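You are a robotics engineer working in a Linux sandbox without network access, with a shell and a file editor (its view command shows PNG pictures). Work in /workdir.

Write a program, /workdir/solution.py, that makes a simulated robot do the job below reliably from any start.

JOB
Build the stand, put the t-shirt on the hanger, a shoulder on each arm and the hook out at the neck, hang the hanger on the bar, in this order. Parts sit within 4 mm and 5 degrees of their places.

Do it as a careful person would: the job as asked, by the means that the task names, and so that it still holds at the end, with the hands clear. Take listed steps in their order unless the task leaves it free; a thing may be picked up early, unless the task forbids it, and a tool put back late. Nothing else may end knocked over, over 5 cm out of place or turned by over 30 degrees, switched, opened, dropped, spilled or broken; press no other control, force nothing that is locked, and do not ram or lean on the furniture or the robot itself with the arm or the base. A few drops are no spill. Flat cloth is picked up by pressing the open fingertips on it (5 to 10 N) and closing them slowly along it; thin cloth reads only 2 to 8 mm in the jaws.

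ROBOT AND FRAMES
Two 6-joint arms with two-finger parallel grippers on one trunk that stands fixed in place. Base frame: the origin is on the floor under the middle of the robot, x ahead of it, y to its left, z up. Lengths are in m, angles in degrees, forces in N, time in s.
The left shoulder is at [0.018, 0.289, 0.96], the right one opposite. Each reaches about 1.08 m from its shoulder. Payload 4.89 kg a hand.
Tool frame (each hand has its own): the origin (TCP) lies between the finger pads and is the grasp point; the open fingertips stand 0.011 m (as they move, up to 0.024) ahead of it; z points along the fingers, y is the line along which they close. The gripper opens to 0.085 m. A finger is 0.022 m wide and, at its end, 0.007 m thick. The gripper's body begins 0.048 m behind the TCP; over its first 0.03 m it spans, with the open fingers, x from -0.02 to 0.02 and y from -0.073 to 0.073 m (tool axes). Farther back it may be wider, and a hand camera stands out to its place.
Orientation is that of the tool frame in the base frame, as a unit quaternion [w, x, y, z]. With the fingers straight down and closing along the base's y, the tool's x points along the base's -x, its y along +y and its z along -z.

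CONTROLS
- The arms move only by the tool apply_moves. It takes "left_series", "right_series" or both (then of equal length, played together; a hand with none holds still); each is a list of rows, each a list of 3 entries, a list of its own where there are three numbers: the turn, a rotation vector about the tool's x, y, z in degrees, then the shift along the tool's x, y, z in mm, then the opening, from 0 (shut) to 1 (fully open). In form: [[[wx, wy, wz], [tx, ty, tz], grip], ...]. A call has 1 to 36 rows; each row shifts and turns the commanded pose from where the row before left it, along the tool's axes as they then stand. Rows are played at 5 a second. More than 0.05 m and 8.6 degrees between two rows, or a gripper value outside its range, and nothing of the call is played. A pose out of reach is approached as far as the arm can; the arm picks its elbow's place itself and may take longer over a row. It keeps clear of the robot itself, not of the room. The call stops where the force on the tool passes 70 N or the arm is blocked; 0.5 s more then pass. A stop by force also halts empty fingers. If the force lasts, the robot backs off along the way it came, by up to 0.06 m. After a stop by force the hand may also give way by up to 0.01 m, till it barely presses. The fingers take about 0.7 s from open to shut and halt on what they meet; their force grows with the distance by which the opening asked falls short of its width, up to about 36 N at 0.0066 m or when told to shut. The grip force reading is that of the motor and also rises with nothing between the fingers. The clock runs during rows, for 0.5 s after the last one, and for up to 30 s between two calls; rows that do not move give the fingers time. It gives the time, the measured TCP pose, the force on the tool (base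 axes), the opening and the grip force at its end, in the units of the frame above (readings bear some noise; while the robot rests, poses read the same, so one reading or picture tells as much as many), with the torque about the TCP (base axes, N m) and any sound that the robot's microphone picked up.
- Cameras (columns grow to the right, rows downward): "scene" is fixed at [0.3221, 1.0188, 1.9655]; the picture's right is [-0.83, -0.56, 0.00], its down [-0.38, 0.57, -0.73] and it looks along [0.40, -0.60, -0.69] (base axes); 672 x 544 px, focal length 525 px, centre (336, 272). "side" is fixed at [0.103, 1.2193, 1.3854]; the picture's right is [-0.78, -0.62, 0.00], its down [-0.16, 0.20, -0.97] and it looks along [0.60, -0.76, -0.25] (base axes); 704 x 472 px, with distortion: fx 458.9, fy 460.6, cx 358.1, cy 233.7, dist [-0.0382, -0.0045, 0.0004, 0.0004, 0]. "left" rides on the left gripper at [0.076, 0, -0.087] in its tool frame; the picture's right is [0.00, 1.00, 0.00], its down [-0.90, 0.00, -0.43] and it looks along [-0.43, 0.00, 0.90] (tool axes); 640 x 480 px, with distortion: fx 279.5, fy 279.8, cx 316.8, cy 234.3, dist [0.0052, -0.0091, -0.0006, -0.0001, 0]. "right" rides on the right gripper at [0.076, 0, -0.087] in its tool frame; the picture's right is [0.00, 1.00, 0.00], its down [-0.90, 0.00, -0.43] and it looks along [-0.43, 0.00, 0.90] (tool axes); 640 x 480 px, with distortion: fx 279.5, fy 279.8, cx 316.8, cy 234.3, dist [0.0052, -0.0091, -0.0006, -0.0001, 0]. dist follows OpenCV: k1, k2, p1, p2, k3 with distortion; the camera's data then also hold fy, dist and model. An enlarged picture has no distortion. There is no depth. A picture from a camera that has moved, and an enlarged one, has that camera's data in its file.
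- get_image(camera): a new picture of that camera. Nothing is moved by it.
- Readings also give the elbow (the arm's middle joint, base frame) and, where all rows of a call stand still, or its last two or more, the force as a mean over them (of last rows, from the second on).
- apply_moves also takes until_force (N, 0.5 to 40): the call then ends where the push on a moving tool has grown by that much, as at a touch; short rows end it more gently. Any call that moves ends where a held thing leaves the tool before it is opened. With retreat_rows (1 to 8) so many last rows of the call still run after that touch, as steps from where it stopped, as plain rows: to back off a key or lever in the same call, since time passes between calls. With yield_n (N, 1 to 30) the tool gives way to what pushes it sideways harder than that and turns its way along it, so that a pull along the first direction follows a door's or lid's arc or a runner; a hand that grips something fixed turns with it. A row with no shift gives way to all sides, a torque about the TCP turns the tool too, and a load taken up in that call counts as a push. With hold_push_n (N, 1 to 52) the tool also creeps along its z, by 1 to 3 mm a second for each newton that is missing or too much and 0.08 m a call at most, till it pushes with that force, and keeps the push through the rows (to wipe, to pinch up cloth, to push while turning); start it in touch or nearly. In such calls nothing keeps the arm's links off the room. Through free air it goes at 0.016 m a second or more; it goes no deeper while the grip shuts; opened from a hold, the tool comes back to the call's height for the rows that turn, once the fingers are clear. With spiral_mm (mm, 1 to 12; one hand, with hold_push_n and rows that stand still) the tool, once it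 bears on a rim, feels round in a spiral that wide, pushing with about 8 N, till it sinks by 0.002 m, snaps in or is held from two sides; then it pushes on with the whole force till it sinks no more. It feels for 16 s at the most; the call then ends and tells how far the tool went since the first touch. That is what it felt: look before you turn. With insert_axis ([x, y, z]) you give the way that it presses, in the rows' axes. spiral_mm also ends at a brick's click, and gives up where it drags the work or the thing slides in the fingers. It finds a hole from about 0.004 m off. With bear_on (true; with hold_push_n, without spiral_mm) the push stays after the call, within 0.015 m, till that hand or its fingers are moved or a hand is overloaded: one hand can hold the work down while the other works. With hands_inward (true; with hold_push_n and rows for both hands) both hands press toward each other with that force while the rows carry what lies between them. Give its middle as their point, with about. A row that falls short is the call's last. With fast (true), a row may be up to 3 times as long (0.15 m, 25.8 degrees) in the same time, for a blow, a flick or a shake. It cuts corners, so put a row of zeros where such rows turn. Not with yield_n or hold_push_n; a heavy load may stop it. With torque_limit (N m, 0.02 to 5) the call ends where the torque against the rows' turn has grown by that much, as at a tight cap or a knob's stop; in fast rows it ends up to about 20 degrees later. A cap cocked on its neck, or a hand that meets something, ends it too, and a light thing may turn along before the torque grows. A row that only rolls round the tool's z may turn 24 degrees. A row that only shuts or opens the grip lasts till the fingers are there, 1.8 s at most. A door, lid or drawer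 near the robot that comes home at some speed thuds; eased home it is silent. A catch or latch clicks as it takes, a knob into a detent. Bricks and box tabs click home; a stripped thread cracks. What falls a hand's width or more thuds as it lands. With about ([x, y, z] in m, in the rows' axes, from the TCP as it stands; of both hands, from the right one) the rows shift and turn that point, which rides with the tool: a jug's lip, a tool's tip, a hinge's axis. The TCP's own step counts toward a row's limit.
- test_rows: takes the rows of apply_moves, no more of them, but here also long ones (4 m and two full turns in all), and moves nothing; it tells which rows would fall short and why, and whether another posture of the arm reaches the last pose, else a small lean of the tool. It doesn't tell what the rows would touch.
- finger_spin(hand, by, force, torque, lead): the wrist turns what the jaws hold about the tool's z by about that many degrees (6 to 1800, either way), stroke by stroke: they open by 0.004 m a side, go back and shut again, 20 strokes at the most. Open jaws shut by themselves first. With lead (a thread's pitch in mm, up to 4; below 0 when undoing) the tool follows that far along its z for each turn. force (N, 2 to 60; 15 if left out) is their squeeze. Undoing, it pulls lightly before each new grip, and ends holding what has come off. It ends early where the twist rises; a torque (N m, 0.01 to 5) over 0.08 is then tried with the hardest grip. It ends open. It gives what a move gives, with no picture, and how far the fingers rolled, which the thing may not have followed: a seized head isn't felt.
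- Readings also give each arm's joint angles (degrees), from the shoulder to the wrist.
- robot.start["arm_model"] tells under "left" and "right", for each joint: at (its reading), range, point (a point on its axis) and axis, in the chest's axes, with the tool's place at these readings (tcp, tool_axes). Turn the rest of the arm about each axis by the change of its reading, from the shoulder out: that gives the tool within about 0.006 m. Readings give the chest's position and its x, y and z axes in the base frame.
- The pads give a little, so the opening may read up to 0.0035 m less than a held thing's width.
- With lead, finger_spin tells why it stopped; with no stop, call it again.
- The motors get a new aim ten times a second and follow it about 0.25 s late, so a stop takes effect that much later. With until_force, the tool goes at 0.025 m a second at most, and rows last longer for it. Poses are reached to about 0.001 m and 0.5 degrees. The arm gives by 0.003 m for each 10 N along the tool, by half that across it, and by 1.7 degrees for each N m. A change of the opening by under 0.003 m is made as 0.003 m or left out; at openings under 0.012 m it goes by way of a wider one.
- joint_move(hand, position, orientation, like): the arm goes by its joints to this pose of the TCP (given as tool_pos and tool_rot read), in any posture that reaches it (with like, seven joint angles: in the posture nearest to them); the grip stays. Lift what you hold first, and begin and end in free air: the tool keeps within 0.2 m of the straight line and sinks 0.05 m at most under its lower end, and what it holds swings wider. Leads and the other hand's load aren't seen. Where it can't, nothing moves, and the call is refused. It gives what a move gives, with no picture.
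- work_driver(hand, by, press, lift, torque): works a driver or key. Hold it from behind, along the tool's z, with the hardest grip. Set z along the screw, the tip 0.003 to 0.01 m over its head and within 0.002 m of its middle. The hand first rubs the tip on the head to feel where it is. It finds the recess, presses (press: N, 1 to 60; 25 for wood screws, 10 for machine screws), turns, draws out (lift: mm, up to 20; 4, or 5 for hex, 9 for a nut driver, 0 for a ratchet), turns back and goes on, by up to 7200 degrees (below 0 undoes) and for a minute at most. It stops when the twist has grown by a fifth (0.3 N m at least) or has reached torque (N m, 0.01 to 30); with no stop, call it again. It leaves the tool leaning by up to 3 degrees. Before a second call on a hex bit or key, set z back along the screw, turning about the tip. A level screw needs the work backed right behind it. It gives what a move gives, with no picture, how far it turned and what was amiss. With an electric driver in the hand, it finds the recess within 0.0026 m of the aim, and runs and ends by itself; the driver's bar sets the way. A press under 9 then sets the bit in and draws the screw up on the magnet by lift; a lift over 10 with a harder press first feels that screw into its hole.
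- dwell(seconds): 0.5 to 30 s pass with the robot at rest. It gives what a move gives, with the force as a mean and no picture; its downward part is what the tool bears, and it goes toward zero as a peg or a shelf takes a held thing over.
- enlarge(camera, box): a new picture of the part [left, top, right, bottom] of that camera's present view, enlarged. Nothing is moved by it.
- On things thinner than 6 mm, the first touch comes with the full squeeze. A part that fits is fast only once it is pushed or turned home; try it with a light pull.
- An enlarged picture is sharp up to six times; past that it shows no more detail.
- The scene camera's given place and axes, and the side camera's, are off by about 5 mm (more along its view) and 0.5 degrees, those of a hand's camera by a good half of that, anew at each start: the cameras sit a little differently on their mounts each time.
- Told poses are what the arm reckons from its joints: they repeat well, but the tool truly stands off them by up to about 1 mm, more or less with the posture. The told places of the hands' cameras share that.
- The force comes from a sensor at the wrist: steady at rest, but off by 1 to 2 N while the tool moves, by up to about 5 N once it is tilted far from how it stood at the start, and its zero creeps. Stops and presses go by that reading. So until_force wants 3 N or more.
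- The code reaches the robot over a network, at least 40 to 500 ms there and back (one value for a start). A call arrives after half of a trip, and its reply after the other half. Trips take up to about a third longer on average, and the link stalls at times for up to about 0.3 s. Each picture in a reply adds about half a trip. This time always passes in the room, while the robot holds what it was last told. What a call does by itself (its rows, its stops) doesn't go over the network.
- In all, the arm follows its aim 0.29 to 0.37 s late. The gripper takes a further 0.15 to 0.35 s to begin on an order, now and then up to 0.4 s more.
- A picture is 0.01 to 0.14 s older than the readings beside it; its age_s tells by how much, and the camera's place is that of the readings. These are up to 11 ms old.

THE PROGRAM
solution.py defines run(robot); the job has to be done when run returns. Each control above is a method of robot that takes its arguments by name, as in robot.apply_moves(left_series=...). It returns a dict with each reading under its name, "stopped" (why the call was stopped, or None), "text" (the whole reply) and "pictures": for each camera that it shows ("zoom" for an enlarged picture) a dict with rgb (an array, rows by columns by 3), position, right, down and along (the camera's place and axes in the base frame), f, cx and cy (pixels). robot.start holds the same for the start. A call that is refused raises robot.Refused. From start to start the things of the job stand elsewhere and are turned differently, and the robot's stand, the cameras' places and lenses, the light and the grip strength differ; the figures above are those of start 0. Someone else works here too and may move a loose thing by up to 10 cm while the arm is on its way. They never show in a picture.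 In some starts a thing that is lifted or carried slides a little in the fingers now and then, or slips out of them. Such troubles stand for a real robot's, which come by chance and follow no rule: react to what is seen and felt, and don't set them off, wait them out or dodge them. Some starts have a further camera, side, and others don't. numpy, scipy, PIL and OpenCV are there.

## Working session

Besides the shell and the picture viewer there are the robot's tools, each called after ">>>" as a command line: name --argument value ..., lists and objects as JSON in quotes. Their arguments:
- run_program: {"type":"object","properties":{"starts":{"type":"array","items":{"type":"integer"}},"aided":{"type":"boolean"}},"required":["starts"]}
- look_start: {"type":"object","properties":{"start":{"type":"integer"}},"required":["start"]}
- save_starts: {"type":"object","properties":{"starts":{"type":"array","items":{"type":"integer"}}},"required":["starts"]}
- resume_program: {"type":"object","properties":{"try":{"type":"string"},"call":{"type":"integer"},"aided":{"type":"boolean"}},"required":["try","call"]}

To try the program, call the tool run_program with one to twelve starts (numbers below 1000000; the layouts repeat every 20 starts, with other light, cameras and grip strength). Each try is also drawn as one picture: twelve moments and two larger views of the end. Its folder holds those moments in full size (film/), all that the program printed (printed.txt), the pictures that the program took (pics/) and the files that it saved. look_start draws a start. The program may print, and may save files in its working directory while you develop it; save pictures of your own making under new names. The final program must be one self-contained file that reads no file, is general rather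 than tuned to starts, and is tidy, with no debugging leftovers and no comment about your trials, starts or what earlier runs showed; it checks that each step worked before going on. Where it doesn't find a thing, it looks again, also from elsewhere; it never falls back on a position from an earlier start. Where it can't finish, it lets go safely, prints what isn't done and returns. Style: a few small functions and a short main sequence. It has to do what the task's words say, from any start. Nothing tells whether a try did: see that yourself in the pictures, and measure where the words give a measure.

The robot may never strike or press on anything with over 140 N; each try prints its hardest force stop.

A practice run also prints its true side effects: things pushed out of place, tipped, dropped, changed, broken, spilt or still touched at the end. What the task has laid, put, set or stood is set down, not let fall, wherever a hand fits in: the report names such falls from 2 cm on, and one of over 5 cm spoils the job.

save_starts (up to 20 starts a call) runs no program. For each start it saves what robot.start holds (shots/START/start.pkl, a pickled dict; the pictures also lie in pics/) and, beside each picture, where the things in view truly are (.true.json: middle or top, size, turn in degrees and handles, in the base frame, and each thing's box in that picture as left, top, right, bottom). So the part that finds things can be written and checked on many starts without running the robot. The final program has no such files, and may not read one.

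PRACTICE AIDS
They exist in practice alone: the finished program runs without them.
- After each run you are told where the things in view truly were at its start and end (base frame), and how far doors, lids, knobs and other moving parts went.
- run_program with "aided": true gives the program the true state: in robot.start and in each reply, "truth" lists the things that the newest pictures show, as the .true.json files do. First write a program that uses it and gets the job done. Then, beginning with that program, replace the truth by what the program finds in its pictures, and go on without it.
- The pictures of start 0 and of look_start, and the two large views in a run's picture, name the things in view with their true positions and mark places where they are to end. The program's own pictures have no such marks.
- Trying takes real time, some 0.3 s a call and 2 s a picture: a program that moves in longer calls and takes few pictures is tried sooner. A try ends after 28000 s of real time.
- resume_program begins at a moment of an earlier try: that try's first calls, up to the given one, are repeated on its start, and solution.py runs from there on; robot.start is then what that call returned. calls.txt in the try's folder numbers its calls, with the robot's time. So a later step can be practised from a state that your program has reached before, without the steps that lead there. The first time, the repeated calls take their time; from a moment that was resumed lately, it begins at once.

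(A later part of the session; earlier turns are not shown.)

```bash
cd /workdir; for n in 21 24; do cut -c11-170 runs/019_start$n/log.txt; done; cut -c11-200 runs/019_start99/log.txt | grep -v "fit\|gap"; for n in 46 73 131; do echo $n; grep '!!\|==\|stop\|pecks' runs/019_start$n/log.txt | cut -c11-170; done
```

```text
t=44.8] cal [1.2924 1.7321 2.4394] [0.0075 0.1906]
t=67.4] cal [-3.093  -1.1214  0.3649] [-1.0291 -0.0737]
t=75.0] pick right tube 0.98 err [0, -2, 0] yaw -100.0 tilt 90 myyaw -10
t=86.8] gap 0.0156
t=98.7] !! the tube is not where the left hand reached for it; trying again
t=129.5] !! the tube is not where the left hand reached for it; trying again
t=162.1] !! the tube is not where the left hand reached for it; trying again
t=198.8] !! the tube is not where the left hand reached for it; trying again
t=198.8] !! GAVE UP the tube is not where the left hand reached for it
t=205.7] end 
t=47.9] cal [ 2.6134 -2.9886 -4.3709] [ 2.0683 -0.0063]
t=73.8] cal [0.606  2.0767 5.573 ] [-1.769  -0.4102]
t=85.8] pick right tube 0.96 err [0, -1, 0] yaw -73.0 tilt 90 myyaw 17
t=98.6] gap 0.0156
t=110.6] !! the tube is not where the left hand reached for it; trying again
t=143.9] !! the tube is not where the left hand reached for it; trying again
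t=177.2] !! the tube is not where the left hand reached for it; trying again
t=211.8] !! the tube is not where the left hand reached for it; trying again
t=211.8] !! GAVE UP the tube is not where the left hand reached for it
t=219.2] end 
t=47.2] cal [ 3.3292 -0.0535  3.1355] [-0.6993  0.3079]
t=72.5] cal [ 1.3096 -1.4516 -0.9266] [-1.0422 -0.1576]
t=82.4] pick right tube 0.95 err [1, -1, 0] yaw -107.0 tilt 90 myyaw -17
t=127.1] grip tube before [0, -1, 1] yaw -46.0 tilt 179 after [0, -1, -11] yaw -46.0 tilt 179
t=127.1] OVERRIDE grip
t=133.3] mouth left tube vs truth [ 0.9 -0.8 -2.1]
t=141.2] pecks [np.float64(-9.7)]
t=146.7] home 1.2 F [3.7 1.7 2.4] [0.5 0.1 0. ]
t=150.0] == left tube [0, 0, 0] yaw -47.0 tilt 180
t=158.2] pick right tube 0.93 err [-1, 0, 0] yaw -107.0 tilt 90 myyaw -17
t=184.2] grip tube before [-3, -5, 4] yaw 152.0 tilt 4 after [1, -1, -2] yaw 152.0 tilt 4
t=192.0] mouth right tube vs truth [-934.5  261.1 -782. ]
t=192.0] OVERRIDE mouth
t=199.6] pecks [np.float64(-10.7)]
t=205.5] home -1.3 F [0.7 0.3 0.3] [-0.9  2.3 -1.4]
t=209.6] == right tube [0, -1, -1] yaw 152.0 tilt 0
t=222.0] pick left joiner 0.92 err [-1, 0, 0] yaw -12.0 tilt 0 myyaw 6
t=245.7] grip joiner before [0, 1, 1] yaw 20.0 tilt 1 after [1, 0, 0] yaw 20.0 tilt 1
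t=252.3] mouth left joiner vs truth [ 0.9  0.  -2.8]
t=260.7] pecks [np.float64(-8.6)]
t=265.5] home -0.2 F [2.4 1.2 5.3] [ 0.   0.4 -0.2]
t=270.3] == left joiner [0, 0, 0] yaw 20.0 tilt 0
t=277.8] pick right joiner 0.70 err [4, 0, 0] yaw -112.0 tilt 0 myyaw -7
t=300.0] grip joiner before [4, 0, 1] yaw -109.0 tilt 1 after [0, 0, -2] yaw -109.0 tilt 1
t=307.7] mouth right joiner vs truth [ 0.5 -2.3 -0.9]
t=315.2] pecks [np.float64(-10.0)]
t=319.9] home -2.2 F [0.9 0.6 0.4] [-0.3  0.7  2.8]
t=323.3] == right joiner [0, 0, 0] yaw -108.0 tilt 0
t=328.7] pick right tube 0.94 err [0, -1, 0] yaw -107.0 tilt 90 myyaw -17
t=375.5] grip tube before [1, 0, -1] yaw -49.0 tilt 180 after [1, 0, -1] yaw -49.0 tilt 180
t=381.2] mouth left tube vs truth [-1.4 -0.4 -1.2]
t=394.2] pecks [np.float64(0.8), np.float64(-10.9)]
t=399.5] home -0.3 F [2.6 2.  2.3] [ 0.   0.5 -0.9]
t=403.0] == left tube [0, 0, 0] yaw -49.0 tilt 180
t=411.5] pick right tube 0.95 err [-1, -1, 0] yaw -107.0 tilt 90 myyaw -17
t=435.2] grip tube before [1, -1, 0] yaw -91.0 tilt 180 after [1, -1, -1] yaw -91.0 tilt 180
t=442.4] mouth right tube vs truth [ 1.2 -0.3  0.4]
t=470.1] pecks [np.float64(-2.1), np.float64(-1.9), np.float64(-2.1), np.float64(-2.0), np.float64(-10.1)]
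t=474.9] home -1.4 F [0.9 0.8 0.2] [-1.1  2.   1.5]
t=478.9] == right tube [0, 0, 0] yaw -91.0 tilt 180
t=519.0] pick right hook 0.91 err [1, 0, 0] yaw -161.0 tilt 2 myyaw -160
t=567.5] grip hook before [2, -1, -1] yaw 89.0 tilt 2 after [22, 7, -2] yaw 89.0 tilt 2
t=567.5] OVERRIDE grip
t=574.8] mouth left hook vs truth [ 0.3 -0.5 -3.7]
t=582.6] pecks [np.float64(-9.8)]
t=602.3] home -3.3 F [3.1 2.7 5.5] [-0.2  0.6 -1.1]
t=605.7] == left hook [0, -1, 2] yaw 90.0 tilt 5
t=637.3] pick left hook 0.91 err [1, 0, 0] yaw -163.0 tilt 2 myyaw -163
t=684.0] grip hook before [0, 2, 1] yaw -91.0 tilt 2 after [1, -1, 1] yaw -91.0 tilt 2
t=691.4] mouth right hook vs truth [ 1.6  0.2 -0.3]
t=699.2] pecks [np.float64(-10.0)]
t=718.1] home -1.1 F [0.7 0.9 0.3] [-0.7  1.8  3.3]
t=721.8] == right hook [1, 0, 3] yaw -92.0 tilt 6
t=727.4] pick right head 0.91 err [1, 0, 0] yaw -165.0 tilt 0 myyaw 0
t=771.2] grip head before [1, 0, -2] yaw -133.0 tilt 1 after [1, 1, 0] yaw -133.0 tilt 1
t=779.0] mouth left head vs truth [-0.   0.6 -2. ]
t=786.8] pecks [np.float64(-9.6)]
t=791.3] home 1.2 F [2.9 2.1 3.9] [-0.5  0.5 -0.6]
t=795.4] == left head [1, -2, -1] yaw -132.0 tilt 0
t=802.4] pick left head 0.90 err [-1, -1, 0] yaw -109.0 tilt 0 myyaw 0
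t=847.2] grip head before [0, 1, 0] yaw -136.0 tilt 0 after [0, 1, -2] yaw -136.0 tilt 0
t=854.9] mouth right head vs truth [ 1.1 -1.1 -0.9]
t=862.4] pecks [np.float64(-10.6)]
t=867.1] home -1.5 F [0.5 0.8 0.5] [-1.1  2.   1.6]
t=870.4] == right head [1, 2, -1] yaw -137.0 tilt 0
t=897.1] pick right bar 0.90 err [-12, 3, 0] yaw -17.0 tilt 11 myyaw -17
t=963.0] mouth left bar vs truth [-0.6 -0.6 -0.8]
t=963.0] mouth right bar vs truth [ 0.1 -0.1  0.9]
t=972.4] pecks [np.float64(-8.9)]
t=978.1] pecks [np.float64(-9.7)]
t=982.9] home 0.3 F [2.2 6.1 1.9] [-1.  -1.7 -0.7]
t=998.7] pick left knob 0.92 err [-1, -1, 0] yaw 86.0 tilt 85 myyaw -90
t=1023.8] grip knob before [0, 0, 0] yaw 163.0 tilt 4 after [1, 2, 0] yaw 163.0 tilt 4
t=1030.5] mouth left knob vs truth [ 0.9 -0.7 -0.2]
t=1066.8]    stop None ['heard: snap']
t=1066.8] press 0.3:0/0 -1.1:1/0 -2.1:0/1 -3.1:0/0 -4.2:-0/1 -5.1:0/1 -5.9:-0/1 -6.5:0/1 -6.8:4/0 -7.0:5/0 -7.7:10/0 -8.1:15/0 -12.2:14/1 -12.5:16/1 -12.5:16/1 -13.0:20/1 -13.8:23/1['heard: 
t=1071.7] == left knob [-20, 1, -1] yaw 164.0 tilt 3
t=1081.2] pick right knob 0.92 err [-1, 0, 0] yaw 30.0 tilt 85 myyaw -150
t=1110.5] grip knob before [1, 0, 2] yaw -170.0 tilt 0 after [-1, 0, 0] yaw -170.0 tilt 0
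t=1117.2] mouth right knob vs truth [-1.8 -0.8  1.7]
t=1171.2] press -0.1:-0/0 -0.3:-1/0 -0.9:3/0 -1.1:5/0 -1.4:9/0 -2.0:14/1 -14.8:1/1 -7.7:-1/1 -7.4:0/1 -9.0:0/1 -10.0:-0/1 -10.9:-1/1 -12.0:-0/1 -12.8:0/1 -14.5:-0/0 -15.0:0/0 -15.2:2/0 -15.7
t=1174.5]    stop None ['heard: thud, thud']
t=1176.0] !! the right knob may not be home
t=1176.0] == right knob [-39, -402, -1] yaw 162.0 tilt 4
t=1180.5] end head[0.97, 0.142, 1.409]4 head[0.966, -0.258, 1.408]4 bar[0.97, -0.058, 1.423]4 knob[0.973, 0.141, 1.448]4
46
t=127.7] pecks [np.float64(-10.0)]
t=136.1] == left tube [1, 1, -1] yaw -31.0 tilt 180
t=181.2] pecks [np.float64(-10.6)]
t=189.7] == right tube [2, 0, 0] yaw -90.0 tilt 180
t=265.6] pecks [np.float64(-0.3), np.float64(-0.3), np.float64(-0.3), np.float64(-0.2), np.float64(-0.4), np.float64(-0.3), np.float64(-0.4), np.float64(-9.5)]
t=274.1] == left joiner [0, 1, 0] yaw 117.0 tilt 0
t=400.9] !! no joiner is to be had; trying again
t=544.3] !! no joiner is to be had; trying again
t=698.3] !! no joiner is to be had; trying again
t=846.7] !! no joiner is to be had; trying again
t=846.7] !! GAVE UP no joiner is to be had
73
t=128.7] pecks [np.float64(-9.7)]
t=137.1] == left tube [-1, 1, -1] yaw -49.0 tilt 180
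t=180.3] pecks [np.float64(-10.1)]
t=191.1] == right tube [0, -1, -1] yaw -53.0 tilt 180
t=368.8] !! no joiner is to be had; trying again
t=564.5] !! no joiner is to be had; trying again
t=759.7] !! no joiner is to be had; trying again
t=955.4] !! no joiner is to be had; trying again
t=955.4] !! GAVE UP no joiner is to be had
131
t=116.0] pecks [np.float64(-2.6), np.float64(-9.8)]
t=123.8] == left tube [-1, 0, -1] yaw 82.0 tilt 0
t=166.2] pecks [np.float64(-10.6)]
t=174.2] == right tube [-1, -1, -1] yaw -87.0 tilt 180
t=348.8] !! no joiner is to be had; trying again
t=546.5] !! no joiner is to be had; trying again
t=738.0] !! no joiner is to be had; trying again
t=940.4] !! no joiner is to be had; trying again
t=940.4] !! GAVE UP no joiner is to be had
```

```bash
cd /workdir && sed -n 30,42p runs/019_start21/calls.txt | cut -c1-330; ls runs/019_start21/pics | tail -8 | tr '\n' ' '; ls runs/019_start131/pics | sed -n 25,50p | tr '\n' ' '; ls runs/019_start21/film
```

```text
30 67.4 s apply_moves
31 67.6 s enlarge
32 71.1 s apply_moves
33 75.0 s apply_moves
34 75.2 s enlarge
35 79.6 s apply_moves
36 83.6 s apply_moves
37 85.0 s apply_moves
38 86.8 s apply_moves
39 90.8 s apply_moves
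40 94.0 s apply_moves
41 97.5 s apply_moves
42 98.7 s apply_moves
095_left.json 095_left.png 099_right.json 099_right.png 101_right.json 101_right.png 111_scene.json 111_scene.png 025_zoom.json 025_zoom.png 029_zoom.json 029_zoom.png 031_zoom.json 031_zoom.png 034_zoom.json 034_zoom.png 036_zoom.json 036_zoom.png 039_zoom.json 039_zoom.png 043_zoom.json 043_zoom.png 052_zoom.json 052_zoom.png 054_zoom.json 054_zoom.png 057_zoom.json 057_zoom.png 058_zoom.json 058_zoom.png 060_scene.json 060_scene.png 073_scene.json 073_scene.png 00_0s.png
01_11s.png
02_43s.png
03_57s.png
04_71s.png
05_91s.png
06_104s.png
07_128s.png
08_143s.png
09_168s.png
10_202s.png
11_206s.png
```

View /workdir/runs/019_start99/film.png

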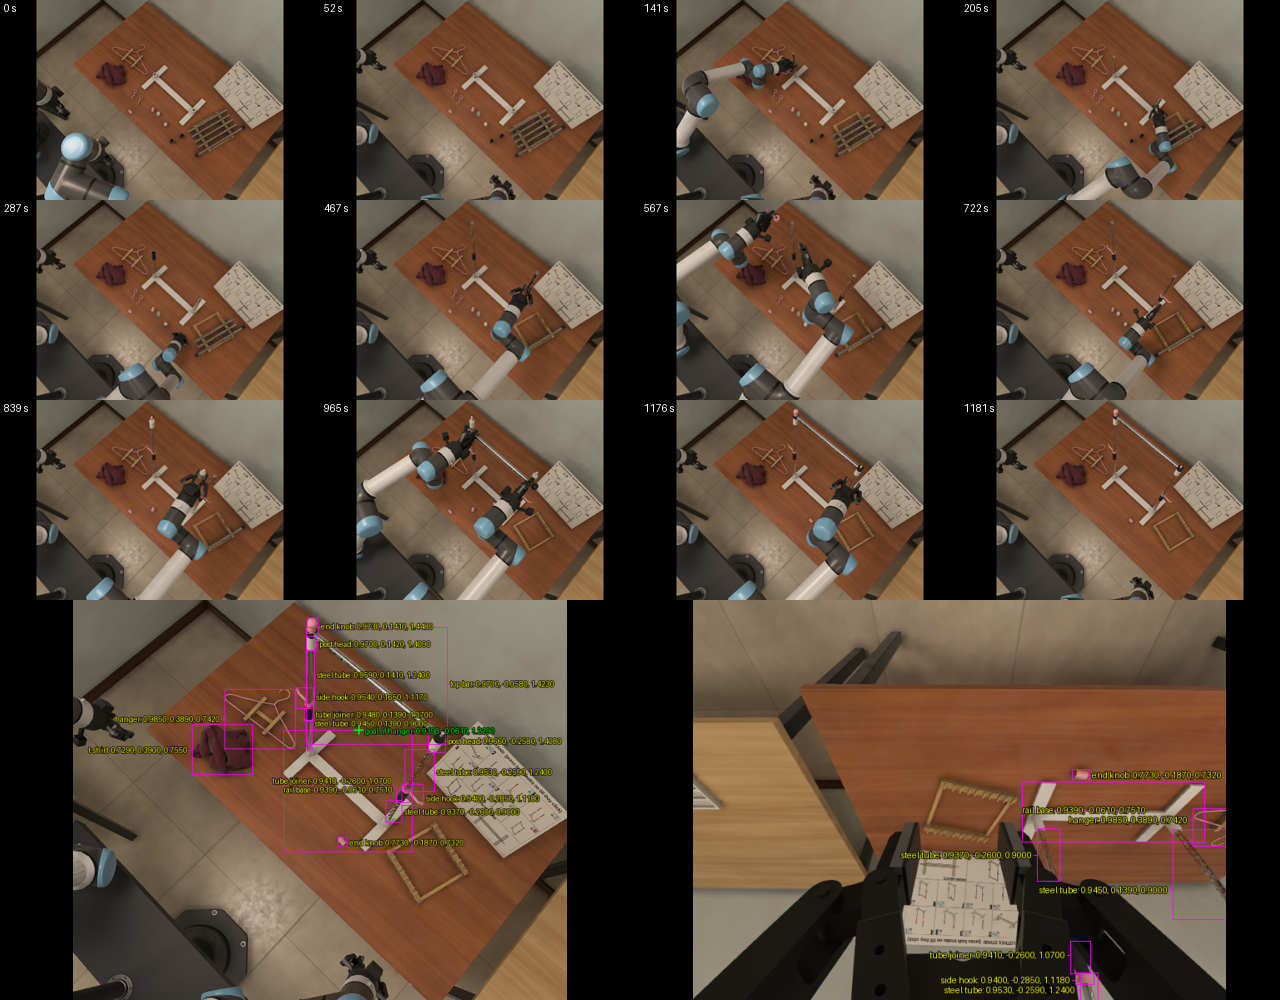

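```bash
cd /workdir && wc -l src/*.py exp/*.py dev/*.py && cat src/a_core.py
```

```text
   175 src/a_core.py
    64 src/b_kin.py
    83 src/c_cam.py
   131 src/d_plan.py
    61 src/e_parts.py
   201 src/f_see.py
   112 src/g_find.py
   156 src/h_hold.py
   280 src/i_stand.py
     2 exp/as0.py
   122 exp/as1.py
    79 exp/as2.py
   125 exp/common.py
    22 exp/dev.py
    40 exp/look1.py
    30 exp/sh1.py
    61 exp/sh10.py
    91 exp/sh11.py
   116 exp/sh12.py
    17 exp/sh2.py
    38 exp/sh3.py
    43 exp/sh4.py
    28 exp/sh5.py
    28 exp/sh6.py
    48 exp/sh7.py
    70 exp/sh8.py
    23 exp/sh9.py
    47 dev/fake.py
    15 dev/kin.py
    36 dev/lib.py
    13 dev/mont.py
    40 dev/patch.py
     8 dev/short.py
    12 dev/t1.py
  2417 total
from itertools import chain as iter_chain, product

import numpy as np
import cv2
from scipy import ndimage, optimize
from scipy.spatial.distance import cdist
from scipy.spatial.transform import Rotation

HANDS = ('left', 'right')
OTHER = {'left': 'right', 'right': 'left'}
SIDE = {'left': 1, 'right': -1}
X, Y, Z = np.eye(3)
SPAN = 0.085


class Failed(Exception):
    """A step did not work."""


def unit(v):
    return np.asarray(v, float) / np.linalg.norm(v)


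def turn(axis, degrees):
    return Rotation.from_rotvec(unit(axis) * np.radians(degrees)).as_matrix()


def frame(p, R=np.eye(3)):
    T = np.eye(4)
    T[:3, :3], T[:3, 3] = R, p
    return T


def aim(p, along, camera_side):
    """Tool pose at p with the fingers along `along` and the camera toward `camera_side`."""
    z = unit(along)
    y = unit(np.cross(z, camera_side))
    return frame(p, np.column_stack([np.cross(y, z), y, z]))


def tool(p, yaw=0.0, lean=0.0, roll=0.0):
    """Tool pose: fingers down, leaned by `lean` toward the heading `yaw`, rolled about themselves."""
    return frame(p, turn(Z, yaw) @ turn(Y, 180 - lean) @ turn(Z, roll))


def shifted(T, d):
    return frame(T[:3, 3] + d, T[:3, :3])


def heading(degrees):
    return np.array([np.cos(np.radians(degrees)), np.sin(np.radians(degrees)), 0.0])


def yaw_of(v):
    return float(np.degrees(np.arctan2(v[1], v[0])))


def wrap(degrees, period=360):
    return (degrees + period / 2) % period - period / 2


def angle_between(A, B):
    return float(np.degrees(Rotation.from_matrix(A[:3, :3].T @ B[:3, :3]).magnitude()))


def blend(A, B, s):
    w = Rotation.from_matrix(A[:3, :3].T @ B[:3, :3]).as_rotvec()
    return frame(A[:3, 3] + s * (B[:3, 3] - A[:3, 3]), A[:3, :3] @ Rotation.from_rotvec(w * s).as_matrix())


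def steps_between(A, B, step, swing):
    return max(1, int(np.ceil(max(np.linalg.norm(B[:3, 3] - A[:3, 3]) / step, angle_between(A, B) / swing))))


def choose(options, rate, trouble):
    """The first option that rates well, else the best one that is possible at all."""
    best, top = None, 0
    for option in options:
        score = rate(option)
        if score >= 0.7:
            return option
        if score > top:
            best, top = option, score
    if not top:
        raise Failed(trouble)
    return best


def rows_of(start, poses, grip):
    rows = []
    for k, T in enumerate(poses):
        D = np.linalg.inv(start) @ T
        rows.append([np.degrees(Rotation.from_matrix(D[:3, :3]).as_rotvec()).tolist(), (D[:3, 3] * 1000).tolist(),
                     float(grip[k] if np.ndim(grip) else grip)])
        start = T
    return rows


class Rig:
    """The robot, its last readings and what it knows of the things round it."""

    def __init__(self, robot):
        self.robot = robot
        self.now = dict(robot.start)
        self.fixed = {}
        self.loose = []
        self.held = dict.fromkeys(HANDS)
        self.sockets = {}
        self.mounts = {h: np.zeros(6) for h in HANDS}
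        self.grip = {h: (1.0 if self.now[h + '_finger_gap'] > 0.08 else 0.0 if self.now[h + '_grip_force'] > 5 else self.now[h + '_finger_gap'] / SPAN) for h in HANDS}

    def call(self, name, **args):
        reply = getattr(self.robot, name)(**args)
        self.now.update(reply)
        return reply

    def pose(self, hand):
        w, x, y, z = self.now[hand + '_tool_rot']
        return frame(self.now[hand + '_tool_pos'], Rotation.from_quat([x, y, z, w]).as_matrix())

    def gap(self, hand):
        return self.now[hand + '_finger_gap']

    def force(self, hand):
        return np.array(self.now[hand + '_force'])

    def joints(self, hand):
        return np.delete(np.array(self.now[hand + '_joint angles']), 2)

    def play(self, paths, grips=None, **options):
        """Plays equally long lists of poses; returns why it was stopped, or None."""
        self.grip.update(grips or {})
        rows = {h: rows_of(self.pose(h), path, self.grip[h]) for h, path in paths.items()}
        for h in paths:
            self.grip[h] = rows[h][-1][2]
        count = len(next(iter(rows.values())))
        for k in range(0, count, 36):
            reply = self.call('apply_moves', **{h + '_series': r[k:k + 36] for h, r in rows.items()}, **options)
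            if reply['stopped']:
                return reply['stopped']
        return None

    def move(self, step=0.04, swing=8.0, rest=0, grips=None, options=None, **goals):
        """Straight moves through one pose or a list of poses for each hand named."""
        goals = {h: (g if isinstance(g, list) else [g]) for h, g in goals.items()}
        at = {h: self.pose(h) for h in goals}
        paths = {h: [] for h in goals}
        for k in range(len(next(iter(goals.values())))):
            n = max(steps_between(at[h], goals[h][k], step, swing) for h in goals)
            for h in goals:
                paths[h] += [blend(at[h], goals[h][k], (i + 1) / n) for i in range(n)]
                at[h] = goals[h][k]
        for h in goals:
            paths[h] += [at[h]] * rest
        return self.play(paths, grips, **(options or {}))

    def go(self, hand, goal, **args):
        return self.move(**{hand: goal}, **args)

    def jaws(self, hand, opening, rows=3):
        self.play({hand: [self.pose(hand)] * rows}, {hand: opening})
        return self.gap(hand)

    def picture(self, camera, box=None):
        """A picture, with the camera's place corrected and a mask of what the robot doesn't hide."""
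        if box is None:
            pic = self.call('get_image', camera=camera)['pictures'][camera]
        else:
            pic = self.call('enlarge', camera=camera, box=[int(v) for v in box])['pictures']['zoom']
        pic = {key: np.array(value) if isinstance(value, list) else value for key, value in pic.items()}
        balls = [arm_balls(h, self.joints(h), self.gap(h), NOTHING) for h in HANDS if h != camera]
        if camera in HANDS:
            pic = remounted(dict(pic, tool=self.pose(camera)), self.mounts[camera])
            balls.append(carried(pic['tool'], np.vstack([HAND_BALLS[[2, 5, 6, 7]], finger_balls(self.gap(camera))])))
        return dict(pic, clear=clear_of(pic, np.vstack(balls)))
```

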